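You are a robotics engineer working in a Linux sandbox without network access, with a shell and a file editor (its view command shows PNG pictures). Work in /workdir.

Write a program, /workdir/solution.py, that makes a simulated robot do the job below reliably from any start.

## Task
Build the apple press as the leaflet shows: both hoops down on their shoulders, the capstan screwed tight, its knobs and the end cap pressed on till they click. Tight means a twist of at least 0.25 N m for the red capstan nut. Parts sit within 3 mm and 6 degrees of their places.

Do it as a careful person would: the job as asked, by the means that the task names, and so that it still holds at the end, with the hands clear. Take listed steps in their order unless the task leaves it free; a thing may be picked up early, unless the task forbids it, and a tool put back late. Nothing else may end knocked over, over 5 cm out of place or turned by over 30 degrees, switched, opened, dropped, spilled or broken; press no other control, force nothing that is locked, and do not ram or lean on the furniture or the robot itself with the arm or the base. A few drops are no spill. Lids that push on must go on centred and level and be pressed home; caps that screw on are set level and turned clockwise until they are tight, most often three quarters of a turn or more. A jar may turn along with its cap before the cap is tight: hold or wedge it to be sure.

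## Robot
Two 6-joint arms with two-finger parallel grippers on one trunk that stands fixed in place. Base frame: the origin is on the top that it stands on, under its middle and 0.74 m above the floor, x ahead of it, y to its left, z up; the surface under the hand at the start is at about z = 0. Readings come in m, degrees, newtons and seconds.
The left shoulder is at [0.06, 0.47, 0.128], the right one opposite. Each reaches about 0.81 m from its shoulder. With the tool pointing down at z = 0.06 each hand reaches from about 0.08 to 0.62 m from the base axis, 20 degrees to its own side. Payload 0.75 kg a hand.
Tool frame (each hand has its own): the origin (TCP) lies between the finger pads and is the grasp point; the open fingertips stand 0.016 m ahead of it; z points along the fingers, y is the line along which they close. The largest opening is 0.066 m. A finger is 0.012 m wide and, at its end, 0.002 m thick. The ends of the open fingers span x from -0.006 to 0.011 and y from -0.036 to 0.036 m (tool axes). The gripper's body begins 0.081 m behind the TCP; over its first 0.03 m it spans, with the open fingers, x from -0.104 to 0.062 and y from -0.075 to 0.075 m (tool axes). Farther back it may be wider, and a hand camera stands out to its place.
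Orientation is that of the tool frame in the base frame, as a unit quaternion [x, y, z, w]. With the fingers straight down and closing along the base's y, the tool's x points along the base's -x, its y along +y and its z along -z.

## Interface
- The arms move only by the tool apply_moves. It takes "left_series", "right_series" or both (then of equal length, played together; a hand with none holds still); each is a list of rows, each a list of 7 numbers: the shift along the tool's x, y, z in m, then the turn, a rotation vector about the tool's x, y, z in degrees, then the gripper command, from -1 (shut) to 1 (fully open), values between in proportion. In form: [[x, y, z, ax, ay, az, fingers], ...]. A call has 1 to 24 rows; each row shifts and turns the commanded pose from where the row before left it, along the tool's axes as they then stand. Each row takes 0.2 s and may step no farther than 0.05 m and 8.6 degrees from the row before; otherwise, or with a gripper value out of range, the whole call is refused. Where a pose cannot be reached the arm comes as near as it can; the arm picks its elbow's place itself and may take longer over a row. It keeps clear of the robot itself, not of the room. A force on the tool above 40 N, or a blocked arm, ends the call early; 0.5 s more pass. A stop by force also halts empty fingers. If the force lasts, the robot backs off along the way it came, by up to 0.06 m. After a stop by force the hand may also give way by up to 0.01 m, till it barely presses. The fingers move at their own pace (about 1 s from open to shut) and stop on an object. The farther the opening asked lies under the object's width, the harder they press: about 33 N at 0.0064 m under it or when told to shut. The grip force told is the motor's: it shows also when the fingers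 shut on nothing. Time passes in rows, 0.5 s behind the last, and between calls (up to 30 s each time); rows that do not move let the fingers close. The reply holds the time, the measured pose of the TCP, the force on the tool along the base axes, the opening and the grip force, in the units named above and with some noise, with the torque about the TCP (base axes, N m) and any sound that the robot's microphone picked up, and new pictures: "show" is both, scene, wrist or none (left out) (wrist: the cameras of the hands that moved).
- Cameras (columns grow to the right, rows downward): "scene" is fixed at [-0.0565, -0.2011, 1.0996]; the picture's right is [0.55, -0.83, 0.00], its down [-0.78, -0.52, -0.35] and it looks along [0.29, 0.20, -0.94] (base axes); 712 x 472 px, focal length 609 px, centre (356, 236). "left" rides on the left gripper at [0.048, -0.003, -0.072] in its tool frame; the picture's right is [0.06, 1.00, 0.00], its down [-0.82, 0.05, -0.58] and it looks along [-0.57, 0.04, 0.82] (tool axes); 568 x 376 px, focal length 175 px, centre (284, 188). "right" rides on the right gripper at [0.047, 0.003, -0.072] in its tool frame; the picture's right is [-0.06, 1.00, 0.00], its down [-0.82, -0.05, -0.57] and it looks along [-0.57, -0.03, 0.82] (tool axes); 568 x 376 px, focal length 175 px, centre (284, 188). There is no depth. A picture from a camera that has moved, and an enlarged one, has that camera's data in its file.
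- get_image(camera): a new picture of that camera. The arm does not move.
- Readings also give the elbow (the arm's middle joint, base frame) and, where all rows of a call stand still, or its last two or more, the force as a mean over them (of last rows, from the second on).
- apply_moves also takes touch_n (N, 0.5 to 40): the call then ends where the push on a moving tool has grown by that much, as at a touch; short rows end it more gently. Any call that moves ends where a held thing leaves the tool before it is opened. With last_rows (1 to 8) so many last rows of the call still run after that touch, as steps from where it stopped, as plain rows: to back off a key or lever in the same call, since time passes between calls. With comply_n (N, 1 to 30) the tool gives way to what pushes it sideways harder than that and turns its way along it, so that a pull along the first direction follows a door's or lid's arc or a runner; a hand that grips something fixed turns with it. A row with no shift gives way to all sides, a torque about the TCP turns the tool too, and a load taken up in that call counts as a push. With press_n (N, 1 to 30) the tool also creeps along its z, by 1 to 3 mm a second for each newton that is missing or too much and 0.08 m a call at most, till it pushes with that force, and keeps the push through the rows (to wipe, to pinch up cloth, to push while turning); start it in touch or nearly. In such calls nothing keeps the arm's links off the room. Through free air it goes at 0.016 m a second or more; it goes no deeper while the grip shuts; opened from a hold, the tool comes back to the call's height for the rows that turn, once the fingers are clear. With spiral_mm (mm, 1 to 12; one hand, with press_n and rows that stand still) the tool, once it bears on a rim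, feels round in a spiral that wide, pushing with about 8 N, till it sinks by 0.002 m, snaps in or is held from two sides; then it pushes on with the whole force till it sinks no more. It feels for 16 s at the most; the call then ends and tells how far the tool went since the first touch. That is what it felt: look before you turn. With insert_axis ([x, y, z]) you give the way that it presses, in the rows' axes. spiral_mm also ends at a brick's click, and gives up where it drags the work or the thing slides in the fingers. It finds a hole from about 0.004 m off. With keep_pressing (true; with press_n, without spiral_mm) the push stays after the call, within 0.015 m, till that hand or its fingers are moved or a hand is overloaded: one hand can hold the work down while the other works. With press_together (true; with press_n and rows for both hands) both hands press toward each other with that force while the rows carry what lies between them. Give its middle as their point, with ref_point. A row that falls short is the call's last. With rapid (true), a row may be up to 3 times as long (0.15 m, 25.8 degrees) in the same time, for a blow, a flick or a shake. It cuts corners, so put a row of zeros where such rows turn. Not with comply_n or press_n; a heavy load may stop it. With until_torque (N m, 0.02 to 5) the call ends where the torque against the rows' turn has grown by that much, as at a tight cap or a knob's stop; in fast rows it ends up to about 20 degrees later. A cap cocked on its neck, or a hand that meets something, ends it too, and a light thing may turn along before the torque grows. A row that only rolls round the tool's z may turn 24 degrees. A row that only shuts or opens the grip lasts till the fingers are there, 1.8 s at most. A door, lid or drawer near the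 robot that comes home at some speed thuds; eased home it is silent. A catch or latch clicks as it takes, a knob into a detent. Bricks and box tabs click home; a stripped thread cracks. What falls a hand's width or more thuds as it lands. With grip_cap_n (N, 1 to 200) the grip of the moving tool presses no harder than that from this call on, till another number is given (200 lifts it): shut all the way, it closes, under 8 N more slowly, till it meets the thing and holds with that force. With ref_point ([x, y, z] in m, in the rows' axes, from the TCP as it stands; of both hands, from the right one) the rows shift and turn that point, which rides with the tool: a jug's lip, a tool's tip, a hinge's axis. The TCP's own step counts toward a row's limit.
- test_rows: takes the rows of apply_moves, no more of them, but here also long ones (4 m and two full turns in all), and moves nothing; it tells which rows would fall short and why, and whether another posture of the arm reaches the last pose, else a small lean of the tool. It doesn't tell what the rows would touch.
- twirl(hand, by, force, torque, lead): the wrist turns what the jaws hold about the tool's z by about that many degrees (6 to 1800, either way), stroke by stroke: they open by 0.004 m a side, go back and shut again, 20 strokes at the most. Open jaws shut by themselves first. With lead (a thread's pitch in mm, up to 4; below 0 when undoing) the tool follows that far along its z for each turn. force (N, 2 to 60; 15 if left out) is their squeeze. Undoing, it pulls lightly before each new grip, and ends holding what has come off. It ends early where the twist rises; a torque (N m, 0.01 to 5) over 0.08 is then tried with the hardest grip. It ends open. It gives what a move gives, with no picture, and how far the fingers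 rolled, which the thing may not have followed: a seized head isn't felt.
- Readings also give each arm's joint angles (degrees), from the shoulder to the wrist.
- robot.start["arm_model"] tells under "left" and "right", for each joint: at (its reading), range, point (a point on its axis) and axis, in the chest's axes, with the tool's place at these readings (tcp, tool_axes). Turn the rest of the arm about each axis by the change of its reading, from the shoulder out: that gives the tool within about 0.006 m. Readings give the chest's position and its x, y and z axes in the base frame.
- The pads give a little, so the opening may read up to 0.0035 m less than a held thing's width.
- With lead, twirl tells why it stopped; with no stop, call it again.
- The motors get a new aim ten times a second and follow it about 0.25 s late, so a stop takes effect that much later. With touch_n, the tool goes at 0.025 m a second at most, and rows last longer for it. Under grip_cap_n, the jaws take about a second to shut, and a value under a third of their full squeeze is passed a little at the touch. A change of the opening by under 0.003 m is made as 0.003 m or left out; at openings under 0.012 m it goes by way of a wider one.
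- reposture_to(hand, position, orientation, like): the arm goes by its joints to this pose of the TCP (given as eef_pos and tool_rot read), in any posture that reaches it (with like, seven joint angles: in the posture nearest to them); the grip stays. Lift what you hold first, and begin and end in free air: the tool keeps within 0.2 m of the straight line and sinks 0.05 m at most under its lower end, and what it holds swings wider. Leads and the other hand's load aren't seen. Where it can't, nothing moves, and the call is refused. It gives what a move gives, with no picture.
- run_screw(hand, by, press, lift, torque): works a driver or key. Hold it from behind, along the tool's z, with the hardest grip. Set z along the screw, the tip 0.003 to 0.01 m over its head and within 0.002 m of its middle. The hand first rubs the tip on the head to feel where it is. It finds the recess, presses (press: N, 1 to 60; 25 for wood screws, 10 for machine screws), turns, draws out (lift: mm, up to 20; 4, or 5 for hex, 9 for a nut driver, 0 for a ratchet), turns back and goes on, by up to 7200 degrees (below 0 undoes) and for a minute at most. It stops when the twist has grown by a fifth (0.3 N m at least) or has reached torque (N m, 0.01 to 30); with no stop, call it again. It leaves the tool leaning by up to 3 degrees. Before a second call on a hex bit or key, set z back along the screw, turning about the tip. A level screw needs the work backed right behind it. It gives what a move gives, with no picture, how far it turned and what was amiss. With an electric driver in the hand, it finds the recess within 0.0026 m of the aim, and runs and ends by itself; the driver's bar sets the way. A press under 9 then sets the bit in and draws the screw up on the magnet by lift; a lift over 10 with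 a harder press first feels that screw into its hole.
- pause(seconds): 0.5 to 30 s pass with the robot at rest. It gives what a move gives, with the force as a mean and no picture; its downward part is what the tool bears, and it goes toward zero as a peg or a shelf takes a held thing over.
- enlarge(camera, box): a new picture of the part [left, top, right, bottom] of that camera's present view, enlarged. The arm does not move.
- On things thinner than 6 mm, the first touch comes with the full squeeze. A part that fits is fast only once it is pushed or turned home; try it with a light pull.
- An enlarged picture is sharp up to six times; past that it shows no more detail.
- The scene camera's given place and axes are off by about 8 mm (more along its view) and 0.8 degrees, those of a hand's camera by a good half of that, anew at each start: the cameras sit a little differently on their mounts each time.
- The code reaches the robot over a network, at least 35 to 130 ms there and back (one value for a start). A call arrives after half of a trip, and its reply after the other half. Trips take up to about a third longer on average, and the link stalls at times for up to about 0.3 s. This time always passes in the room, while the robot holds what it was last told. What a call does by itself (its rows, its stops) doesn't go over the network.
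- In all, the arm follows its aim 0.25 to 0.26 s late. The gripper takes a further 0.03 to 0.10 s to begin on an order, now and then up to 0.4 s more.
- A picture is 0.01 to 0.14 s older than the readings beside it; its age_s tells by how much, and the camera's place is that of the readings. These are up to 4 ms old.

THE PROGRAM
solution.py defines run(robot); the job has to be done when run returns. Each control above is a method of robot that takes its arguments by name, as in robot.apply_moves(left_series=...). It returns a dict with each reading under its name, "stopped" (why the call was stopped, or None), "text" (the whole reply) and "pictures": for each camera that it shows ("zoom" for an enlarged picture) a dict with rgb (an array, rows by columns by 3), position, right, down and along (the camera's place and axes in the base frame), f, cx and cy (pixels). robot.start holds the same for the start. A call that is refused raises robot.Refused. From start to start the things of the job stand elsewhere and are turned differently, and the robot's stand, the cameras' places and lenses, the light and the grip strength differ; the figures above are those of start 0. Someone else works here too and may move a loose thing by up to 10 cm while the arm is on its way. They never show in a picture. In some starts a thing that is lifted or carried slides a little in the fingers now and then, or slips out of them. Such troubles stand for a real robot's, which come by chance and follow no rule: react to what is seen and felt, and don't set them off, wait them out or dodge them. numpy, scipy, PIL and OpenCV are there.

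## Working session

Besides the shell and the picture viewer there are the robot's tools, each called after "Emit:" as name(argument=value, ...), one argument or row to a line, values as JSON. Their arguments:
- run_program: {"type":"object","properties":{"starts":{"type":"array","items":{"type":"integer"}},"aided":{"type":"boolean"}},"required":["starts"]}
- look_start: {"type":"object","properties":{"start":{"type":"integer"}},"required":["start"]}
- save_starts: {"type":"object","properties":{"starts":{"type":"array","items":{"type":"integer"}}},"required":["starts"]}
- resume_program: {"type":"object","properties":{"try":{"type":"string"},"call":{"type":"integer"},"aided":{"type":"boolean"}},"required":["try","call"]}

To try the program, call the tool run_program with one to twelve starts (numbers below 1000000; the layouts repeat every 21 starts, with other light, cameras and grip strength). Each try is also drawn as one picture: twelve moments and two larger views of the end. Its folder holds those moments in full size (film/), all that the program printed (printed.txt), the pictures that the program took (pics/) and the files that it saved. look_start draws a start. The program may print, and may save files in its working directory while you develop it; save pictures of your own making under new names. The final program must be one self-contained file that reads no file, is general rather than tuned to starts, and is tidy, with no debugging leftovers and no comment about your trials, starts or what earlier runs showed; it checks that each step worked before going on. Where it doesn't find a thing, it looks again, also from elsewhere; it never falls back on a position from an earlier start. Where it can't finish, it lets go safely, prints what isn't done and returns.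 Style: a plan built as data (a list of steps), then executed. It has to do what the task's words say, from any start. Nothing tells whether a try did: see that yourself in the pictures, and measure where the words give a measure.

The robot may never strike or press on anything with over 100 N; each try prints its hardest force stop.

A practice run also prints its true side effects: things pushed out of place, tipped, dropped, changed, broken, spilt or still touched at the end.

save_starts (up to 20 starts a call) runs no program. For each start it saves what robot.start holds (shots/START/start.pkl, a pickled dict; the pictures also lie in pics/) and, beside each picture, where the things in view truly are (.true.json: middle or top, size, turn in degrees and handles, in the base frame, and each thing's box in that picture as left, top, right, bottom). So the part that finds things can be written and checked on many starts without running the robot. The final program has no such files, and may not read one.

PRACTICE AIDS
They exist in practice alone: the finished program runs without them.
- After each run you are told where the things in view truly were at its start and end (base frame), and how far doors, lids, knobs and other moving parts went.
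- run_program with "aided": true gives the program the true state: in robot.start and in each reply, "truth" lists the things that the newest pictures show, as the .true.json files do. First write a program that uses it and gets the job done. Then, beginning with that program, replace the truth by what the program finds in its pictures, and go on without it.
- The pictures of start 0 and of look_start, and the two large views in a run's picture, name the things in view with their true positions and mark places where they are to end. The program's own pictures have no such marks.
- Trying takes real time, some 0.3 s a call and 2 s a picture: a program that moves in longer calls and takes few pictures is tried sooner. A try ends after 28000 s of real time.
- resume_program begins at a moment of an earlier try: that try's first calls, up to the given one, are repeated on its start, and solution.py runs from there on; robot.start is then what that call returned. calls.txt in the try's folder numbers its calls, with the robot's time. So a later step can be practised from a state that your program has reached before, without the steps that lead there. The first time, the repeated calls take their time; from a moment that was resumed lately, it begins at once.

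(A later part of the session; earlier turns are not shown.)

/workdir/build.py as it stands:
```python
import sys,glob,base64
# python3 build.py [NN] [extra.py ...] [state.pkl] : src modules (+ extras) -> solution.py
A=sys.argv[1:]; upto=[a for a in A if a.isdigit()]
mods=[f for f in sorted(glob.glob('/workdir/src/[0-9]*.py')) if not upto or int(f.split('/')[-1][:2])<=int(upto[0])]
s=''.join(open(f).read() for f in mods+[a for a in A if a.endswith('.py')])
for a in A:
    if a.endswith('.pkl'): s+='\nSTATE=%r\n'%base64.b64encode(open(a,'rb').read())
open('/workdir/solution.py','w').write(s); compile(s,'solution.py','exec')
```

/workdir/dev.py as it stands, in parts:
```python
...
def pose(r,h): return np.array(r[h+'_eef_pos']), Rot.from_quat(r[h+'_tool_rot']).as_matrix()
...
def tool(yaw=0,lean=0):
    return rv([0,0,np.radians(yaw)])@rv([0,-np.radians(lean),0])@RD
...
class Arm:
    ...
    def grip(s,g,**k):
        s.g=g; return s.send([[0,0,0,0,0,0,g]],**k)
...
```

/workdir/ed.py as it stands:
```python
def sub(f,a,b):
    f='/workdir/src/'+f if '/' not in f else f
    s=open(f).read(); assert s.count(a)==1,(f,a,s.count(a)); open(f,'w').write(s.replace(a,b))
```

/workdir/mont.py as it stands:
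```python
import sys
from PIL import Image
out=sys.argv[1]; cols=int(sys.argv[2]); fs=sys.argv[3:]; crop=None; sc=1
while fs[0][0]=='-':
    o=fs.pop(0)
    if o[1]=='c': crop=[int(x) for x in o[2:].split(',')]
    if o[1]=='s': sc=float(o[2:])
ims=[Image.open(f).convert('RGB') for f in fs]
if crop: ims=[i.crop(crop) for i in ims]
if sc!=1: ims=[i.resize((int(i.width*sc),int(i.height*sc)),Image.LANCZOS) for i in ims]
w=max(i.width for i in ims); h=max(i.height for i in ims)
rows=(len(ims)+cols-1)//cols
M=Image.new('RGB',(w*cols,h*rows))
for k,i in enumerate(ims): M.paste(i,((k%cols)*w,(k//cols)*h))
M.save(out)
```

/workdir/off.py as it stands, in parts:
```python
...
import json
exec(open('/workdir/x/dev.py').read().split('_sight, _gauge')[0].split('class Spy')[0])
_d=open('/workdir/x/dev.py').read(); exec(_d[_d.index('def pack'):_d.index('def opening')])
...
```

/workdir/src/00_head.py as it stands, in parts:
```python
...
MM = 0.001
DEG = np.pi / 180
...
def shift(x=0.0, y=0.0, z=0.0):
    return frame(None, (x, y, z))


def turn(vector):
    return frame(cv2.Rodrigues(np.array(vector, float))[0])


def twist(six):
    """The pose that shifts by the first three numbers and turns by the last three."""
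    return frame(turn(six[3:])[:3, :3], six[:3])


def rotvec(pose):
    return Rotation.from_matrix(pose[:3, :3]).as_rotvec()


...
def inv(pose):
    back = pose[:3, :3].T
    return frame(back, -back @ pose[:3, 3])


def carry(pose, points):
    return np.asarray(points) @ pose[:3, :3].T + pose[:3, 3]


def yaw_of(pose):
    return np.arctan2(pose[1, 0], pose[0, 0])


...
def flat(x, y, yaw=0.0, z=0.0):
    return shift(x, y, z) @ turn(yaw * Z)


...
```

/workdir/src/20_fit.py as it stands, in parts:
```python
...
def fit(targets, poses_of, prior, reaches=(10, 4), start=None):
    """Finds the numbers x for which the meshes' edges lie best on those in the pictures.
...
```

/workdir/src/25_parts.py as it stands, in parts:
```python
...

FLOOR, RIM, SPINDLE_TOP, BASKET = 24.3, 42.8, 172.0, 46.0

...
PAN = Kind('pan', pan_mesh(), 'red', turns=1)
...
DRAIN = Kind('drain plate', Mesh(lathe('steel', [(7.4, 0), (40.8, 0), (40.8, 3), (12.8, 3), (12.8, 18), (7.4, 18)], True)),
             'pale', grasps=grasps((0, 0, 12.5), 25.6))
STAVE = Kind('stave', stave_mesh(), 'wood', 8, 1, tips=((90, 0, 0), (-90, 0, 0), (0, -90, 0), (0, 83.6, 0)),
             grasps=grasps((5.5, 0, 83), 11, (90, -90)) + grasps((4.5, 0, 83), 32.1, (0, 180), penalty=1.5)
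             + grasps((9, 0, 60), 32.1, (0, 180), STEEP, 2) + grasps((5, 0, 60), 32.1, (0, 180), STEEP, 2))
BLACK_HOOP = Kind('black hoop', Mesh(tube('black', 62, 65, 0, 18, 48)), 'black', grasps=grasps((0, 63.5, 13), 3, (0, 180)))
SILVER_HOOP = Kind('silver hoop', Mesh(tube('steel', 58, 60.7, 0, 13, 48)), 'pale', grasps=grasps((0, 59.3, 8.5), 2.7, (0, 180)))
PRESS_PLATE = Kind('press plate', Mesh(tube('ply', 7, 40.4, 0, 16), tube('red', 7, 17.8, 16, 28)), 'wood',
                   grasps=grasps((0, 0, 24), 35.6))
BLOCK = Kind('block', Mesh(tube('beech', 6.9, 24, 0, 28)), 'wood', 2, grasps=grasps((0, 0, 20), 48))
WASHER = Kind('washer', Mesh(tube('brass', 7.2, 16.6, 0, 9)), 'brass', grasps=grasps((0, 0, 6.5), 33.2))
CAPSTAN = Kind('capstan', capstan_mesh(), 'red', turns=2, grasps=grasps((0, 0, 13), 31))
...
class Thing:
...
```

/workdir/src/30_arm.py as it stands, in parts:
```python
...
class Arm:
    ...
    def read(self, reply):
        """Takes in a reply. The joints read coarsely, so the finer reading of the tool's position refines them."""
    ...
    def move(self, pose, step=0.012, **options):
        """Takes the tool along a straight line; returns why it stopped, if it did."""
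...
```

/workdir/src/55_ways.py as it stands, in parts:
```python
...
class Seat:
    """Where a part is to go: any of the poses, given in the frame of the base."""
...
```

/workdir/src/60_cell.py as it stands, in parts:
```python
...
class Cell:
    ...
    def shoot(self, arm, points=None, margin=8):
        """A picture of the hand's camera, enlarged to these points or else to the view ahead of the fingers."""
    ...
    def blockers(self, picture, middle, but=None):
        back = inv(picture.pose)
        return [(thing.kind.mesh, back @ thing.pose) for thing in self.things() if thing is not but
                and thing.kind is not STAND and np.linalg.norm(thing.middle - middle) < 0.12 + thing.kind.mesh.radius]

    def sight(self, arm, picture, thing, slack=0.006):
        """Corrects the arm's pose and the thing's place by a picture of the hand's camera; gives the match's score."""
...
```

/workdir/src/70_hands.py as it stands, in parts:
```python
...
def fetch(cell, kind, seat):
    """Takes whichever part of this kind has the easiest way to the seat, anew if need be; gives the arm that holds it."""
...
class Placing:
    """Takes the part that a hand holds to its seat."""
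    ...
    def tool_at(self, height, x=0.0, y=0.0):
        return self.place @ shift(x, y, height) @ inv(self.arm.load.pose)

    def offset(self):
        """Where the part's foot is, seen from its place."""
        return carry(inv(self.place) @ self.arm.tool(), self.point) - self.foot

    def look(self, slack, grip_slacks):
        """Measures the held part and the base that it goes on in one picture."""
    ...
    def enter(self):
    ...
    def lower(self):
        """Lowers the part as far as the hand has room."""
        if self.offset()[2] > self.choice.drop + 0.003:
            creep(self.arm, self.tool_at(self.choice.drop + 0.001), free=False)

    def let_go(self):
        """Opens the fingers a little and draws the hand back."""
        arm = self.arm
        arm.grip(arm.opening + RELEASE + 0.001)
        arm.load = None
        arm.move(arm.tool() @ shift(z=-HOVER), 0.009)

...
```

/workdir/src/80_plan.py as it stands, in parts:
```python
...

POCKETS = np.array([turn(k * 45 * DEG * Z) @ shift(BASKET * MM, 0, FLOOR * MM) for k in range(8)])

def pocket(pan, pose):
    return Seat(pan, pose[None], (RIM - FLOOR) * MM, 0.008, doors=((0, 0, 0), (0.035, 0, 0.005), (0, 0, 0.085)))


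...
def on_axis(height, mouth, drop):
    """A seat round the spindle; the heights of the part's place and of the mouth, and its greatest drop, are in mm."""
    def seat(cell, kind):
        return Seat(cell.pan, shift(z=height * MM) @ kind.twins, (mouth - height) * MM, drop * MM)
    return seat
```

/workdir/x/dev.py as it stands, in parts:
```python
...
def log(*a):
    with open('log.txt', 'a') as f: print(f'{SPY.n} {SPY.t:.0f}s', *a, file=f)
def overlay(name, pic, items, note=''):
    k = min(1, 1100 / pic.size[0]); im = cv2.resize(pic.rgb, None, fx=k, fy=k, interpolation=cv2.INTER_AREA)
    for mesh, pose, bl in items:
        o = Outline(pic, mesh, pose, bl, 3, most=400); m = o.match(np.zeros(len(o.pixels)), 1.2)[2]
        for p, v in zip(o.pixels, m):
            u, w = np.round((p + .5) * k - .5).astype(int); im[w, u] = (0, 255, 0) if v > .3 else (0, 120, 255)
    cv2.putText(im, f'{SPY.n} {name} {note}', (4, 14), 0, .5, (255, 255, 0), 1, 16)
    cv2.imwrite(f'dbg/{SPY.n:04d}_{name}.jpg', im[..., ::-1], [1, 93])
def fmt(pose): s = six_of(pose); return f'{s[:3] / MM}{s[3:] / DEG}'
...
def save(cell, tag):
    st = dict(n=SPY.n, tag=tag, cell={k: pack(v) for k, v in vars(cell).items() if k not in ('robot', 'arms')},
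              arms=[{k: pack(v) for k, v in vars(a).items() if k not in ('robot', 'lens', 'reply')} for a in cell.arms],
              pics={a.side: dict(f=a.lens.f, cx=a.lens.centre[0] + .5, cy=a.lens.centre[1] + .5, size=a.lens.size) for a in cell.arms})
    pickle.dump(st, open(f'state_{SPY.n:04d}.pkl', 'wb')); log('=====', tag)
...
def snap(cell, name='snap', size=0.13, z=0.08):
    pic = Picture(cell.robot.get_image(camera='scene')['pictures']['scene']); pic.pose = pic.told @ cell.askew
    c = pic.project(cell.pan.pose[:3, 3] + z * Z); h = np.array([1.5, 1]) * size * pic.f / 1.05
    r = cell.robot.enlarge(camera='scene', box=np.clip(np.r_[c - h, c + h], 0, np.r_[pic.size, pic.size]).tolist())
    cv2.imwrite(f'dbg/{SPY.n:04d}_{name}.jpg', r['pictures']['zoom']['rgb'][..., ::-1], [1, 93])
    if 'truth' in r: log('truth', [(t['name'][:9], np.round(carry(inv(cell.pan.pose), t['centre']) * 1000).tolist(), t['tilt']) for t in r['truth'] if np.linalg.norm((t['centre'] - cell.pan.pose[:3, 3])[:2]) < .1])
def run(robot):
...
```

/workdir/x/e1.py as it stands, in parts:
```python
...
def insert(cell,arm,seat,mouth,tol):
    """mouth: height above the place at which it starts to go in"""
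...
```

View /workdir/pics/m.png

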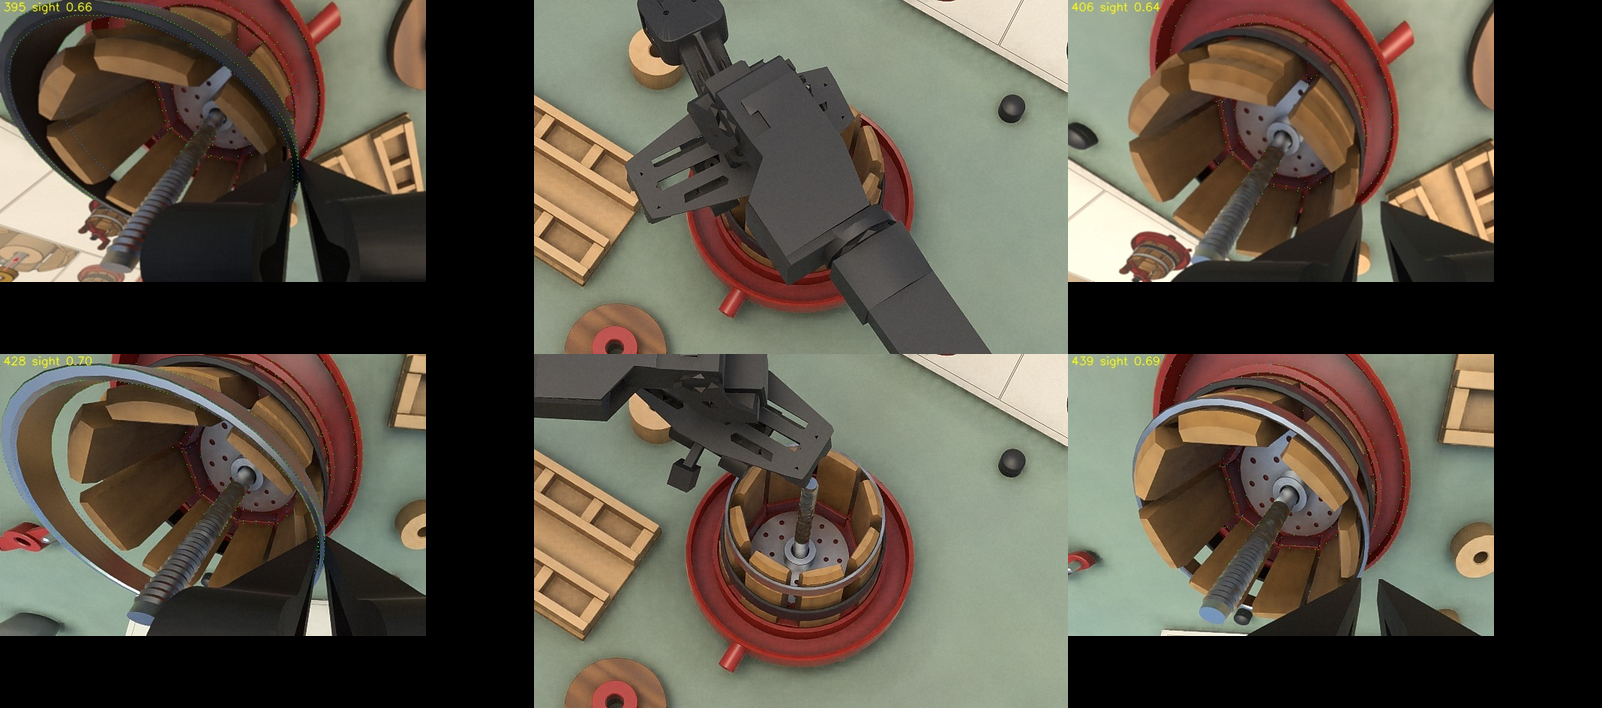

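```bash
cd /workdir && cat > /tmp/e.py <<'E'
import sys; sys.path.insert(0,'/workdir')
from ed import sub
sub('25_parts.py',"FLOOR, RIM, SPINDLE_TOP, BASKET = 24.3, 42.8, 172.0, 46.0","FLOOR, SOLE, RIM, SPINDLE_TOP, BASKET = 24.3, 26.0, 42.8, 172.0, 46.0")
sub('80_plan.py',"shift(BASKET * MM, 0, FLOOR * MM)","shift(BASKET * MM, 0, SOLE * MM)")
sub('80_plan.py',"(RIM - FLOOR) * MM, 0.008","(RIM - SOLE) * MM, 0.008")
sub('/workdir/x/dev.py',"if np.linalg.norm((t['centre'] - cell.pan.pose[:3, 3])[:2]) < .1])","if np.linalg.norm((t['centre'] - cell.pan.pose[:3, 3])[:2]) < .1 and ('stave' not in t['name'] or abs(t['centre'][2] - .075) > .001) and 'pan' not in t['name']])")
E
python3 /tmp/e.py
cat > x/e7.py <<'E'

def note(p,tag): log(tag,p.offset()/MM,'tilt',rotvec(inv(p.place)@p.arm.tool()@p.arm.load.pose)/DEG,'drop',p.choice.drop,'grip at',carry(inv(p.place),p.arm.tool()[:3,3])/MM)
for _n in ('feel_in','lower'):
    def _w(f,n):
        def g(s,*a,**k):
            r=f(s,*a,**k); note(s,f'{n} {r}'); return r
        return g
    setattr(Placing,_n,_w(getattr(Placing,_n),_n))
def experiment(cell):
    for t in cell.built:
        z={STAVE:26,DRAIN:26,BLACK_HOOP:58,SILVER_HOOP:100}.get(t.kind)
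        if z: t.pose[2,3]=z*MM
    for kind,z,drop in ((PRESS_PLATE,44,80),(BLOCK,72,60),(BLOCK,100,30),(WASHER,128,30))[len(cell.built)-11:]:
        seat=on_axis(z,SPINDLE_TOP,drop)(cell,kind); arm=fetch(cell,kind,seat); save(cell,'has '+kind.name)
        p=Placing(cell,arm,seat); p.enter(); p.lower(); p.let_go(); cell.built.append(Thing(kind,p.place)); snap(cell)
        pic=cell.shoot(arm,carry(cell.pan.pose,PAN.mesh.points),4); cell.sight(arm,pic,cell.pan); save(cell,kind.name+' in')
    seat=Seat(cell.pan,np.array([shift(z=.163)@turn(a*DEG*Z) for a in range(0,360,15)]),0.009)
    arm=fetch(cell,CAPSTAN,seat); save(cell,'has capstan')
    p=Placing(cell,arm,seat); p.enter(); snap(cell); p.look(0.003,(0.3,1.5)); note(p,'on'); save(cell,'capstan on')
E
python3 build.py x/dev.py x/e7.py runs/022_start0/state_0439.pkl; tail -2 runs/022_start0/calls.txt
```

```text
438 740.6 s enlarge
439 740.7 s enlarge
```

Emit:
resume_program(
  try="022_start0",
  call=439,
  aided=true,
)

```text
start 0: the program ran to its end; ended at 983 s after 125 calls; force stops 0; side effects: ap capstan is still touched; picture: runs/023_start0/film.png
truly, at the start (base frame, m): red press pan middle [0.336, -0.022, 0.086], turned -89.0 degrees; oak stave middle [0.291, 0.377, 0.049], turned -13.0 degrees; oak stave middle [0.496, 0.286, 0.049], turned 32.0 degrees; oak stave middle [0.088, 0.23, 0.049], turned -15.0 degrees; oak stave middle [0.067, 0.296, 0.049], turned -106.0 degrees; oak stave middle [0.506, 0.059, 0.049], turned -46.0 degrees; oak stave middle [0.443, 0.221, 0.049], turned 20.0 degrees; oak stave middle [0.437, 0.367, 0.049], turned -173.0 degrees; oak stave middle [0.089, 0.177, 0.049], turned 21.0 degrees; steel drain plate middle [0.392, -0.188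, 0.009], turned -73.0 degrees; black hoop middle [0.193, -0.344, 0.009], turned -8.0 degrees; silver hoop middle [0.601, 0.279, 0.007], turned 1.0 degrees; wooden press plate middle [0.164, 0.034, 0.014], turned -90.0 degrees; round beech block middle [0.399, 0.153, 0.014], turned -130.0 degrees; round beech block middle [0.52, 0.153, 0.014], turned 174.0 degrees; brass thrust washer middle [0.316, -0.403, 0.005], turned -103.0 degrees
truly, at the end (base frame, m): red press pan middle [0.336, -0.022, 0.086], turned -89.0 degrees; oak stave middle [0.403, -0.021, 0.075], turned -89.0 degrees; oak stave middle [0.291, -0.023, 0.075], turned 91.0 degrees; oak stave middle [0.347, -0.078, 0.075], turned -179.0 degrees; oak stave middle [0.385, 0.017, 0.075], turned -44.0 degrees; oak stave middle [0.346, 0.033, 0.075], turned 1.0 degrees; oak stave middle [0.308, -0.062, 0.075], turned 136.0 degrees; oak stave middle [0.307, 0.017, 0.075], turned 47.0 degrees; oak stave middle [0.387, -0.061, 0.075], turned -134.0 degrees; steel drain plate middle [0.347, -0.022, 0.035], turned -63.0 degrees; black hoop middle [0.346, -0.023, 0.067], turned -6.0 degrees; silver hoop middle [0.347, -0.021, 0.107], turned 16.0 degrees; wooden press plate middle [0.346, -0.023, 0.058], turned -121.0 degrees; round beech block middle [0.347, -0.021, 0.114], turned -157.0 degrees; round beech block middle [0.346, -0.022, 0.086], turned 156.0 degrees; brass thrust washer middle [0.347, -0.022, 0.133], turned -121.0 degrees
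```

```bash
cd /workdir; grep -E "feel_in|lower|=====|truth|^5[4-9].*" runs/023_start0/log.txt | grep -v "miss \[" | cut -c1-260; d=runs/023_start0/dbg; python3 mont.py pics/m.png 3 -s0.75 $(ls $d/*sight.jpg $d/*snap.jpg | sort | tail -6)
```

```text
450 769s ===== has press plate
461 790s feel_in True [  0.25  -0.31 120.75] tilt [-0.21 -0.02 -0.14] drop 0.032 grip at [  1.29  -0.12 155.27]
462 795s lower None [ 0.22 -0.34 32.98] tilt [-0.17  0.11 -0.3 ] drop 0.032 grip at [ 1.33 -0.19 67.49]
466 798s truth [('steel dra', [1.0, 1.0, 35.0], 0), ('black hoo', [0.0, -0.0, 67.0], 0), ('silver ho', [1.0, 2.0, 107.0], 0), ('wooden pr', [0.0, -0.0, 58.0], 0)]
467 798s ===== press plate in
479 834s ===== has block
489 853s feel_in True [ 0.11  0.45 93.36] tilt [-0.16 -0.1  -0.03] drop 0.024 grip at [ -0.19   0.53 125.33]
490 857s lower None [-0.3  -0.11 24.64] tilt [-0.08 -0.12 -0.48] drop 0.024 grip at [-0.61 -0.07 56.6 ]
494 861s truth [('steel dra', [1.0, 0.0, 35.0], 0), ('black hoo', [-0.0, -1.0, 67.0], 0), ('silver ho', [1.0, 1.0, 107.0], 0), ('wooden pr', [1.0, -1.0, 58.0], 0), ('round bee', [-0.0, -0.0, 86.0], 0)]
495 861s ===== block in
503 876s ===== has block
513 895s feel_in True [ 0.5   0.39 64.99] tilt [0.05 0.28 0.15] drop 0.0 grip at [ 0.87  0.21 95.48]
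514 899s lower None [-0.28  0.53 -0.11] tilt [ 0.16  0.19 -0.03] drop 0.0 grip at [ 0.05  0.29 30.38]
518 902s truth [('steel dra', [1.0, -1.0, 35.0], 0), ('black hoo', [-0.0, -2.0, 67.0], 0), ('silver ho', [1.0, 0.0, 107.0], 0), ('wooden pr', [-0.0, -2.0, 58.0], 0), ('round bee', [1.0, 0.0, 114.0], 0), ('round bee', [-0.0, -1.0, 86.0], 0)]
519 902s ===== block in
529 925s ===== has washer
536 942s feel_in True [ 1.67  0.36 38.99] tilt [-0.11 -0.41  0.3 ] drop 0.008 grip at [ 1.84  0.86 57.06]
537 944s lower None [ 1.07  0.32 10.47] tilt [ 0.21 -0.18  0.08] drop 0.008 grip at [ 1.31  0.72 28.54]
541 948s truth [('steel dra', [1.0, 0.0, 35.0], 0), ('black hoo', [0.0, -1.0, 67.0], 0), ('silver ho', [1.0, 1.0, 107.0], 0), ('wooden pr', [0.0, -1.0, 58.0], 0), ('round bee', [1.0, 1.0, 114.0], 0), ('round bee', [0.0, 0.0, 86.0], 0), ('brass thr', [1.0, 0.0,
542 948s sight pan 0.64 tool moved [-0.44 -1.39  0.15] [ 0.05  0.07 -0.05] thing [0.44 1.45] 0.3
542 948s ===== washer in
543 953s   apply r n=18  p=[ 459.7 -332.8   69.5] F=[-0.9 -0.9 -0.8] T=[ 0.   -0.02  0.05] o=45.5 
544 953s review: lost [] new [] moved [3.] missing []
545 953s sight capstan 0.55 tool moved [-0.21  0.35 -2.1 ] [ 0.46 -0.19  0.01] thing [ 0.21 -0.35] -0.1
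546 955s   apply r n=5  p=[ 459.  -326.    52.6] F=[-1.4 -0.9 -0.2] T=[ 0.05 -0.05  0.04] o=45.5 
547 958s   apply r n=9 {'touch_n': 20} p=[ 459.  -320.3   25.4] F=[ 0.4 -0.1 -0.8] T=[ 0.03 -0.02  0.02] o=45.5 
548 959s   apply r n=1  p=[ 459.  -320.3   25.5] F=[ 1.12 -0.02 -0.09] T=[0.06 0.06 0.02] o=30.2 
549 962s   apply r n=9  p=[ 458.7 -319.9   57.1] F=[ 0.8  0.4 -4. ] T=[ 0.04 -0.04  0.01] o=30.2 
550 962s gauge capstan 0.69 [-0.07 -0.08 -1.13][-0.08  0.62 -0.01]
550 962s ===== has capstan
551 967s   apply r n=20  p=[343.3 -16.7 204.5] F=[-1.7 -2.6 -4. ] T=[ 0.   -0.02 -0.04] o=30.2 
552 967s gauge capstan 0.58 [0.07 0.02 0.03][-0.08  0.09  0.01]
552 967s sight pan 0.63 tool moved [ 0.19  1.03 -0.43] [-0.09  0.18  0.04] thing [-0.19 -1.08] -0.3
553 969s   apply r n=4  p=[346.8 -21.4 204. ] F=[-2.8 -3.7 -5.4] T=[ 0.04 -0.09 -0.02] o=30.2 
554 970s   apply r n=4  p=[346.7 -18.6 204.6] F=[ 1.5  2.1 -0.8] T=[-0.03  0.04 -0.04] o=30.2 
555 970s gauge capstan 0.58 [-0.01 -0.   -0.03][-0.01 -0.01  0.01]
555 970s sight pan 0.67 tool moved [-0.12  0.29 -0.15] [-0.07 -0.   -0.02] thing [ 0.03 -0.05] 0.1
556 972s   apply r n=4  p=[346.6 -18.5 200.2] F=[ 3.3  4.9 -0.7] T=[-0.06  0.03 -0.09] o=30.2 
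557 973s   apply r n=4  p=[346.1 -20.  199.8] F=[-3.9 -5.3 -3.4] T=[0.06 0.02 0.  ] o=30.2 
558 975s   apply r n=4  p=[346.1 -20.2 200.1] F=[-1.1 -3.3 -3.3] T=[-0.06  0.06  0.01] o=30.2 
559 976s   apply r n=4  p=[346.1 -19.9 200.6] F=[-2.4 -4.  -3.5] T=[ 0.03 -0.02  0.05] o=30.2 
560 978s   apply r n=3  p=[346.1 -18.7 193.4] F=[ 5.9  7.8 -0.1] T=[0.01 0.05 0.02] o=30.2 
561 982s   apply r n=22  p=[345.9 -18.7 188.6] F=[-3.8 -4.8 -5.3] T=[ 0.02 -0.05  0.05] o=30.2 
561 982s feel_in True [0.32 0.5  1.22] tilt [-0.09 -0.14  0.03] drop 0.0 grip at [ 2.37  0.63 24.3 ]
563 982s truth [('steel dra', [1.0, 0.0, 35.0], 0), ('black hoo', [-0.0, -1.0, 67.0], 0), ('silver ho', [1.0, 1.0, 107.0], 0), ('wooden pr', [-0.0, -1.0, 58.0], 0), ('round bee', [1.0, 1.0, 114.0], 0), ('round bee', [-0.0, 0.0, 86.0], 0), ('brass thr', [1.0, 0
564 982s gauge capstan 0.58 [ 0.02  0.01 -0.09][-0.04  0.04  0.01]
564 982s sight pan 0.66 tool moved [-0.1   0.09 -0.7 ] [-0.06 -0.04 -0.04] thing [0.03 0.02] 0.2
564 982s on [0.26 0.65 0.62] tilt [-0.12 -0.07 -0.23] drop 0.0 grip at [ 2.37  0.77 23.6 ]
564 982s ===== capstan on
564 982s cpu 31.813412253
```

View /workdir/pics/m.png

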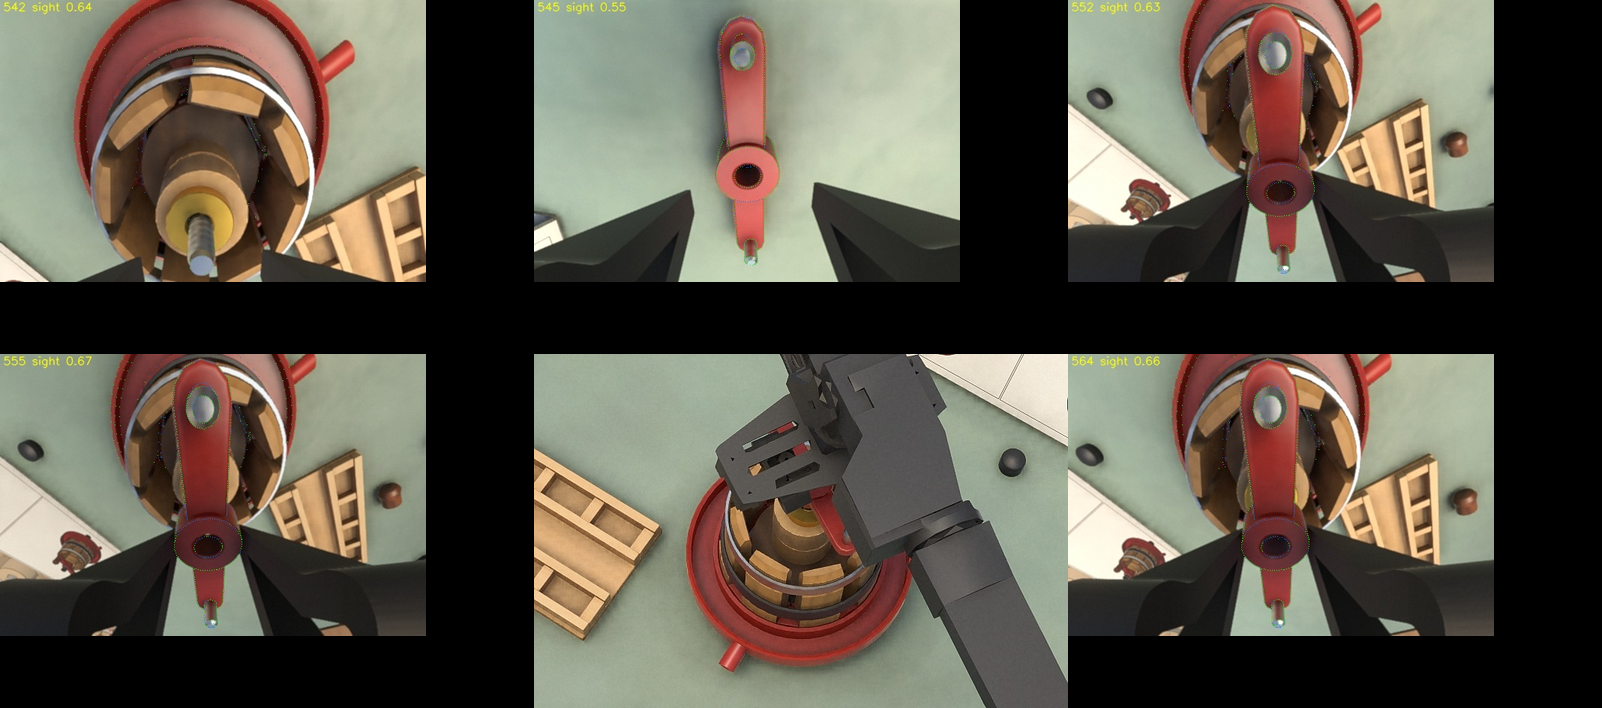

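```bash
cd /workdir && cat > x/e8.py <<'E'

def note(p,tag): log(tag,p.offset()/MM,'tilt',rotvec(inv(p.place)@p.arm.tool()@p.arm.load.pose)/DEG,'drop',p.choice.drop,'grip at',carry(inv(p.place),p.arm.tool()[:3,3])/MM)
def see_capstan(cell,arm,cap):
    pic=cell.shoot(arm,np.vstack([carry(cell.pan.pose,PAN.mesh.points),carry(cap.pose,CAPSTAN.mesh.points)]),4); cell.sight(arm,pic,cell.pan,0.003)
    f=fit([(pic,CAPSTAN.mesh,pic.covers+cell.blockers(pic,cap.middle,cap))],lambda x:[inv(pic.pose)@cap.pose@twist(x)],[.001,.001,.004,.03,.03,.2],(40,20,8,3))
    cap.pose=cap.pose@twist(f.x); log('capstan',round(f.score,2),fmt(inv(cell.pan.pose)@cap.pose)); overlay('cap',pic,[(CAPSTAN.mesh,inv(pic.pose)@cap.pose,pic.covers)])
def experiment(cell):
    arm=cell.arms[1]; seat=Seat(cell.pan,np.array([shift(z=.163)@turn(a*DEG*Z) for a in range(0,360,15)]),0.009)
    p=Placing(cell,arm,seat); now=inv(cell.pan.pose)@arm.tool()@arm.load.pose; p.choice.pose=flat(0,0,yaw_of(now),.163); note(p,'start')
    for h in (-.003,-.006):
        arm.move(p.tool_at(h),0.002,free=False); p.look(0.002,(0.3,1.5)); note(p,f'down {h}')
    base=p.choice.pose
    for a in (-20,-40,-60,-80,-100,-120):
        p.choice.pose=base@turn(a*DEG*Z)
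        try: arm.move(p.tool_at(-.006),0.002,free=False)
        except Trouble: break
        p.look(0.002,(0.3,1.5)); note(p,f'turn {a}')
    cap=Thing(CAPSTAN,arm.tool()@arm.load.pose); arm.move(p.tool_at(p.offset()[2]),0.002,free=False); p.let_go(); cell.built.append(cap); see_capstan(cell,arm,cap); snap(cell); save(cell,'capstan started')
E
python3 build.py x/dev.py x/e8.py runs/023_start0/state_0564.pkl
```

```text
(no output)
```

Emit:
resume_program(
  try="023_start0",
  call=564,
  aided=true,
)

```text
start 0: the program ran to its end; ended at 1001 s after 18 calls; force stops 0; side effects: none; picture: runs/024_start0/film.png
truly, at the start (base frame, m): red press pan middle [0.336, -0.022, 0.086], turned -89.0 degrees; oak stave middle [0.291, 0.377, 0.049], turned -13.0 degrees; oak stave middle [0.496, 0.286, 0.049], turned 32.0 degrees; oak stave middle [0.088, 0.23, 0.049], turned -15.0 degrees; oak stave middle [0.067, 0.296, 0.049], turned -106.0 degrees; oak stave middle [0.506, 0.059, 0.049], turned -46.0 degrees; oak stave middle [0.443, 0.221, 0.049], turned 20.0 degrees; oak stave middle [0.437, 0.367, 0.049], turned -173.0 degrees; oak stave middle [0.089, 0.177, 0.049], turned 21.0 degrees; steel drain plate middle [0.392, -0.188, 0.009], turned -73.0 degrees; black hoop middle [0.193, -0.344, 0.009], turned -8.0 degrees; silver hoop middle [0.601, 0.279, 0.007], turned 1.0 degrees; wooden press plate middle [0.164, 0.034, 0.014], turned -90.0 degrees; round beech block middle [0.399, 0.153, 0.014], turned -130.0 degrees; round beech block middle [0.52, 0.153, 0.014], turned 174.0 degrees; brass thrust washer middle [0.316, -0.403, 0.005], turned -103.0 degrees
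truly, at the end (base frame, m): red press pan middle [0.336, -0.022, 0.086], turned -89.0 degrees; oak stave middle [0.403, -0.021, 0.075], turned -89.0 degrees; oak stave middle [0.291, -0.023, 0.075], turned 91.0 degrees; oak stave middle [0.348, -0.078, 0.075], turned -179.0 degrees; oak stave middle [0.385, 0.017, 0.075], turned -44.0 degrees; oak stave middle [0.346, 0.033, 0.075], turned 1.0 degrees; oak stave middle [0.308, -0.062, 0.075], turned 136.0 degrees; oak stave middle [0.307, 0.017, 0.075], turned 47.0 degrees; oak stave middle [0.387, -0.061, 0.075], turned -134.0 degrees; steel drain plate middle [0.347, -0.022, 0.035], turned -63.0 degrees; black hoop middle [0.346, -0.023, 0.067], turned -6.0 degrees; silver hoop middle [0.347, -0.021, 0.107], turned 16.0 degrees; wooden press plate middle [0.347, -0.023, 0.058], turned -121.0 degrees; round beech block middle [0.347, -0.021, 0.114], turned -157.0 degrees; round beech block middle [0.346, -0.022, 0.086], turned 156.0 degrees; brass thrust washer middle [0.347, -0.022, 0.133], turned -121.0 degrees
EXC Trouble('a place is out of reach')
```

```bash
cd /workdir; cut -c1-200 runs/024_start0/log.txt | head -52 | grep -v gauge
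```

```text
564 983s start [0.12 0.69 0.52] tilt [-0.11 -0.04 -0.  ] drop 0.0 grip at [ 2.25  0.81 23.51]
565 984s   apply r n=2  p=[346.  -18.6 184.7] F=[ 3.3  5.5 -0.1] T=[-0.04  0.02 -0.08] o=30.2 
565 984s     miss [ 0.41 -0.59  0.25] q [-0.08 -0.06  0.05  0.02  0.01 -0.13] at [57. 28. 59.  1. 81. -1.]
566 984s sight pan 0.67 tool moved [ 0.15 -0.27  0.04] [ 0.07 -0.01 -0.  ] thing [-0.02  0.04] 0.0
566 984s down -0.003 [ 0.11  0.37 -3.21] tilt [ 0.04 -0.02 -0.08] drop 0.0 grip at [ 2.27  0.43 19.78]
567 986s   apply r n=2  p=[346.1 -18.7 183.5] F=[ 3.5  6.3 -1.8] T=[-0.05 -0.02 -0.05] o=30.2 
567 986s     miss [ 0.15 -0.18 -1.58] q [-0.02  0.    0.3  -0.01 -0.26 -0.12] at [57. 28. 59.  1. 81. -1.]
568 986s sight pan 0.67 tool moved [ 0.05 -0.12 -0.09] [0.05 0.02 0.  ] thing [-0.01  0.01] -0.0
568 986s down -0.006 [ 0.04  0.16 -4.49] tilt [ 0.1  -0.11 -0.09] drop 0.0 grip at [ 2.15  0.19 18.49]
569 988s   apply r n=5  p=[347.3 -19.  179.9] F=[-1.4 -3.8 -2.9] T=[0.01 0.06 0.07] o=30.2 
569 988s     miss [-0.61 -0.21  1.85] q [ 0.06 -0.24  0.06 -0.03  0.03  0.14] at [59. 29. 59. -3. 82. 20.]
570 988s sight pan 0.64 tool moved [ 0.02 -0.14  0.42] [-0.02 -0.13 -0.05] thing [-0.    0.07] 0.3
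570 988s turn -20 [ 0.38 -0.46 -7.34] tilt [-0.12  0.2  -0.3 ] drop 0.0 grip at [ 2.64 -0.35 15.54]
571 990s   apply r n=5  p=[347.7 -19.7 178.6] F=[-2.6 -6.3 -3.9] T=[0.03 0.03 0.05] o=30.2 
571 990s     miss [-0.71  0.07  2.4 ] q [ 0.15 -0.18 -0.13 -0.22  0.17  0.27] at [60. 30. 56. -6. 85. 41.]
572 990s sight pan 0.64 tool moved [-0.24  0.07 -0.01] [ 0.02 -0.07  0.01] thing [ 0.03 -0.02] -0.1
572 990s turn -40 [ 0.4  -0.19 -8.42] tilt [-0.05  0.1   0.22] drop 0.0 grip at [ 2.61 -0.06 14.49]
573 992s   apply r n=6  p=[347.1 -20.3 178.6] F=[-3.6 -6.3 -5.4] T=[0.08 0.02 0.07] o=30.2 
573 992s     miss [ 0.24 -0.15  2.13] q [-0.03  0.06 -0.51 -0.    0.44  0.17] at [61. 33. 52. -9. 89. 61.]
574 992s sight pan 0.65 tool moved [-0.13 -0.53  0.17] [0.06 0.07 0.03] thing [0.01 0.03] -0.1
574 992s turn -60 [-0.4  -0.48 -8.02] tilt [-0.11  0.08  0.45] drop 0.0 grip at [ 1.79 -0.31 14.96]
575 994s   apply r n=6  p=[347.9 -20.  178.4] F=[-1.2 -2.3 -1.6] T=[-0.04  0.05  0.1 ] o=30.2 
575 994s     miss [-0.55 -0.76  1.91] q [ 0.02 -0.17 -0.07 -0.04  0.28 -0.1 ] at [ 61.  37.  45. -10.  96.  81.]
576 994s sight pan 0.62 tool moved [-0.21 -0.32 -0.27] [0.13 0.15 0.03] thing [0.02 0.01] -0.2
576 994s turn -80 [ 0.03  0.52 -8.12] tilt [-0.03  0.28  0.17] drop 0.0 grip at [ 2.31  0.63 14.81]
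577 996s   apply r n=6  p=[347.4 -20.4 178.5] F=[-4.6 -9.  -5.3] T=[0.03 0.   0.09] o=30.2 
577 996s     miss [-0.1  -0.86  1.69] q [-0.07 -0.24  0.09  0.09  0.09  0.37] at [ 61.  42.  36. -11. 103. 100.]
578 996s sight pan 0.65 tool moved [-0.01 -0.44  0.11] [-0.1  -0.    0.05] thing [ 0. -0.] -0.3
578 996s turn -100 [-0.14  0.2  -7.56] tilt [-0.34 -0.18  0.75] drop 0.0 grip at [ 1.96  0.49 15.36]
579 998s   apply r n=6  p=[347.7 -21.3 178.3] F=[-4.4 -8.8 -5.6] T=[ 0.02 -0.01  0.04] o=30.2 
579 998s     miss [-0.88 -0.27  1.42] q [ 0.05  0.14 -0.55  0.02  0.54  0.27] at [ 61.  47.  26. -10. 111. 119.]
580 998s sight pan 0.66 tool moved [-0.26 -0.16 -0.88] [ 0.15  0.21 -0.06] thing [0.03 0.09] 0.4
580 998s turn -120 [ 0.23  0.45 -8.37] tilt [-0.2   0.18 -0.14] drop 0.0 grip at [ 2.45  0.63 14.61]
581 1000s   apply r n=1  p=[346.9 -22.  177.8] F=[-0.9 -3.6 -5.5] T=[0.09 0.   0.03] o=30.2 
581 1000s     miss [0.2  0.78 0.58] q [ 0.04  0.96 -1.9  -0.14  1.13 -0.27] at [ 61.  46.  29. -10. 109. 119.]
582 1001s   apply r n=1  p=[347.  -22.2 179.9] F=[ 0.3 -0.6 -1.9] T=[-0.03  0.06  0.02] o=40.3 
582 1001s Traceback (most recent call last):
  File "solution.py", line 1844, in run
    experiment(opening(robot))
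    ~~~~~~~~~~^^^^^^^^^^^^^^^^
  File "solution.py", line 1865, in experiment
    cap=Thing(CAPSTAN,arm.tool()@arm.load.pose); arm.move(p.tool_at(p.offset()[2]),0.002,free=False); p.let_go(); cell.built.append(cap); see_capstan(cell,arm,cap); snap(cell); save(cell,'capstan star
                                                                                                      ~~~~~~~~^^
  File "solution.py", line 1711, in let_go
```

```bash
cd /workdir && python3 - <<'E'
s=open('x/e8.py').read()
s=s.replace("for h in (-.003,-.006):","for h in (-.004,-.008,-.012,-.016,-.02,-.024,-.028):").replace("p.look(0.002,(0.3,1.5)); note(p,f'down {h}')","p.look(0.002,(0.3,1.5)); note(p,f'down {h}')\n        if p.offset()[2]>h+.005: break")
s=s.replace("(-20,-40,-60,-80,-100,-120)","(-20,-40,-60,-80,-100)").replace("p.tool_at(-.006)","p.tool_at(h)").replace("p.let_go();","arm.grip(.04); arm.load=None; arm.move(shift(-.005,-.025,.04)@arm.tool());")
open('x/e8.py','w').write(s)
E
python3 build.py x/dev.py x/e8.py runs/023_start0/state_0564.pkl
```

```text
(no output)
```

Emit:
resume_program(
  try="023_start0",
  call=564,
  aided=true,
)

```text
start 0: the program ran to its end; ended at 1007 s after 28 calls; force stops 0; side effects: none; picture: runs/025_start0/film.png
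truly, at the start (base frame, m): red press pan middle [0.336, -0.022, 0.086], turned -89.0 degrees; oak stave middle [0.291, 0.377, 0.049], turned -13.0 degrees; oak stave middle [0.496, 0.286, 0.049], turned 32.0 degrees; oak stave middle [0.088, 0.23, 0.049], turned -15.0 degrees; oak stave middle [0.067, 0.296, 0.049], turned -106.0 degrees; oak stave middle [0.506, 0.059, 0.049], turned -46.0 degrees; oak stave middle [0.443, 0.221, 0.049], turned 20.0 degrees; oak stave middle [0.437, 0.367, 0.049], turned -173.0 degrees; oak stave middle [0.089, 0.177, 0.049], turned 21.0 degrees; steel drain plate middle [0.392, -0.188, 0.009], turned -73.0 degrees; black hoop middle [0.193, -0.344, 0.009], turned -8.0 degrees; silver hoop middle [0.601, 0.279, 0.007], turned 1.0 degrees; wooden press plate middle [0.164, 0.034, 0.014], turned -90.0 degrees; round beech block middle [0.399, 0.153, 0.014], turned -130.0 degrees; round beech block middle [0.52, 0.153, 0.014], turned 174.0 degrees; brass thrust washer middle [0.316, -0.403, 0.005], turned -103.0 degrees
truly, at the end (base frame, m): red press pan middle [0.336, -0.022, 0.086], turned -89.0 degrees; oak stave middle [0.403, -0.021, 0.075], turned -89.0 degrees; oak stave middle [0.291, -0.023, 0.075], turned 91.0 degrees; oak stave middle [0.347, -0.078, 0.075], turned -179.0 degrees; oak stave middle [0.385, 0.017, 0.075], turned -44.0 degrees; oak stave middle [0.346, 0.033, 0.075], turned 1.0 degrees; oak stave middle [0.308, -0.062, 0.075], turned 136.0 degrees; oak stave middle [0.307, 0.017, 0.075], turned 47.0 degrees; oak stave middle [0.387, -0.061, 0.075], turned -134.0 degrees; steel drain plate middle [0.347, -0.022, 0.035], turned -63.0 degrees; black hoop middle [0.346, -0.023, 0.067], turned -6.0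 degrees; silver hoop middle [0.347, -0.021, 0.107], turned 16.0 degrees; wooden press plate middle [0.347, -0.023, 0.058], turned -121.0 degrees; round beech block middle [0.347, -0.021, 0.114], turned -157.0 degrees; round beech block middle [0.346, -0.022, 0.086], turned 156.0 degrees; brass thrust washer middle [0.348, -0.022, 0.133], turned -121.0 degrees
```

```bash
cd /workdir; cut -c1-200 runs/025_start0/log.txt | grep -v -E "gauge|sight|miss"; d=runs/025_start0/dbg; python3 mont.py pics/m.png 2 $(ls $d/*cap.jpg $d/*snap.jpg | sort | tail -6)
```

```text
564 983s start [0.18 0.6  0.62] tilt [-0.12 -0.06 -0.  ] drop 0.0 grip at [ 2.29  0.73 23.6 ]
565 984s   apply r n=3  p=[345.8 -18.6 185.2] F=[ 3.1  5.2 -1. ] T=[-0.07  0.01 -0.04] o=30.2 
566 984s down -0.004 [ 0.11  0.48 -2.72] tilt [ 0.02 -0.07 -0.08] drop 0.0 grip at [ 2.24  0.56 20.22]
567 986s   apply r n=3  p=[347.  -18.4 178.8] F=[ 2.9  4.4 -0.4] T=[-0.09  0.02 -0.07] o=30.2 
568 986s down -0.008 [ 0.88 -0.25 -9.45] tilt [ 0.06 -0.36 -0.09] drop 0.0 grip at [ 2.82 -0.23 13.62]
569 987s   apply r n=2  p=[346.5 -18.7 174.2] F=[ 0.   1.2 -0.5] T=[ 0.    0.07 -0.02] o=30.2 
570 987s down -0.012 [  0.23  -0.35 -13.95] tilt [-0.14  0.26 -0.  ] drop 0.0 grip at [ 2.48 -0.23  9.04]
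571 989s   apply r n=2  p=[346.5 -18.4 172.3] F=[6.5 7.9 1.7] T=[-0.15  0.09 -0.02] o=30.2 
572 989s down -0.016 [  0.54   0.12 -15.92] tilt [0.34 1.19 0.08] drop 0.0 grip at [2.8  0.11 7.2 ]
573 990s   apply r n=3  p=[346.3 -18.8 172.4] F=[4.2 6.4 3. ] T=[-0.04  0.3   0.1 ] o=30.2 
574 990s down -0.02 [  0.56   0.16 -15.95] tilt [0.27 1.06 0.02] drop 0.0 grip at [2.44 0.22 7.26]
575 992s   apply r n=5  p=[346.2 -19.  172.4] F=[3.1 3.  4.6] T=[-0.02  0.36  0.09] o=30.2 
576 992s down -0.024 [  0.43   0.07 -16.21] tilt [ 0.13  0.   -0.02] drop 0.0 grip at [2.13 0.23 7.34]
577 994s   apply r n=5  p=[346.3 -19.4 171.9] F=[-4.3 -8.3  3.7] T=[-0.06  0.14  0.12] o=30.2 
578 994s turn -20 [ -0.09   0.1  -15.8 ] tilt [ 0.26  0.46 -0.17] drop 0.0 grip at [1.97 0.18 7.43]
579 996s   apply r n=5  p=[346.3 -19.9 171.7] F=[-4.4 -8.2  4.6] T=[-0.08  0.13  0.11] o=30.2 
580 996s turn -40 [ -0.47   0.16 -15.55] tilt [0.32 0.51 0.6 ] drop 0.0 grip at [1.63 0.22 7.51]
581 998s   apply r n=6  p=[346.2 -20.1 171.2] F=[-5.  -9.2  3.6] T=[-0.02  0.12  0.12] o=30.2 
582 998s turn -60 [ -0.43   0.18 -15.85] tilt [0.53 0.76 0.11] drop 0.0 grip at [1.54 0.14 7.26]
583 1000s   apply r n=6  p=[346.  -20.2 170.6] F=[-5.1 -8.3  3.9] T=[-0.1   0.18  0.13] o=30.2 
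584 1000s turn -80 [ -0.74   0.17 -15.53] tilt [0.78 0.73 1.  ] drop 0.0 grip at [1.41 0.1  7.28]
585 1002s   apply r n=6  p=[346.1 -20.3 170.2] F=[-5.1 -8.2  3.3] T=[-0.23  0.3   0.13] o=30.2 
586 1002s turn -100 [ -1.06   0.08 -15.39] tilt [0.92 0.96 0.82] drop 0.0 grip at [ 1.17 -0.06  7.12]
587 1004s   apply r n=1  p=[346.2 -20.  170.1] F=[-4.7 -9.6 -4.2] T=[ 0.34 -0.15  0.03] o=30.2 
588 1005s   apply r n=1  p=[346.7 -19.8 170.7] F=[-3.93 -8.31 -3.12] T=[ 0.05  0.03 -0.04] o=40.3 
589 1007s   apply r n=7  p=[342.5 -44.3 212.9] F=[2.  3.8 1.8] T=[-0.07  0.03 -0.02] o=40.3 
590 1007s capstan 0.51 [ -0.83   0.68 147.9 ][  0.82   0.72 -40.1 ]
592 1007s truth [('steel dra', [1.0, -0.0, 35.0], 0), ('black hoo', [-0.0, -1.0, 67.0], 0), ('silver ho', [1.0, 1.0, 107.0], 0), ('wooden pr', [1.0, -1.0, 58.0], 0), ('round bee', [1.0, 1.0, 114.0], 0
592 1007s ===== capstan started
592 1007s cpu 2.723369499
```

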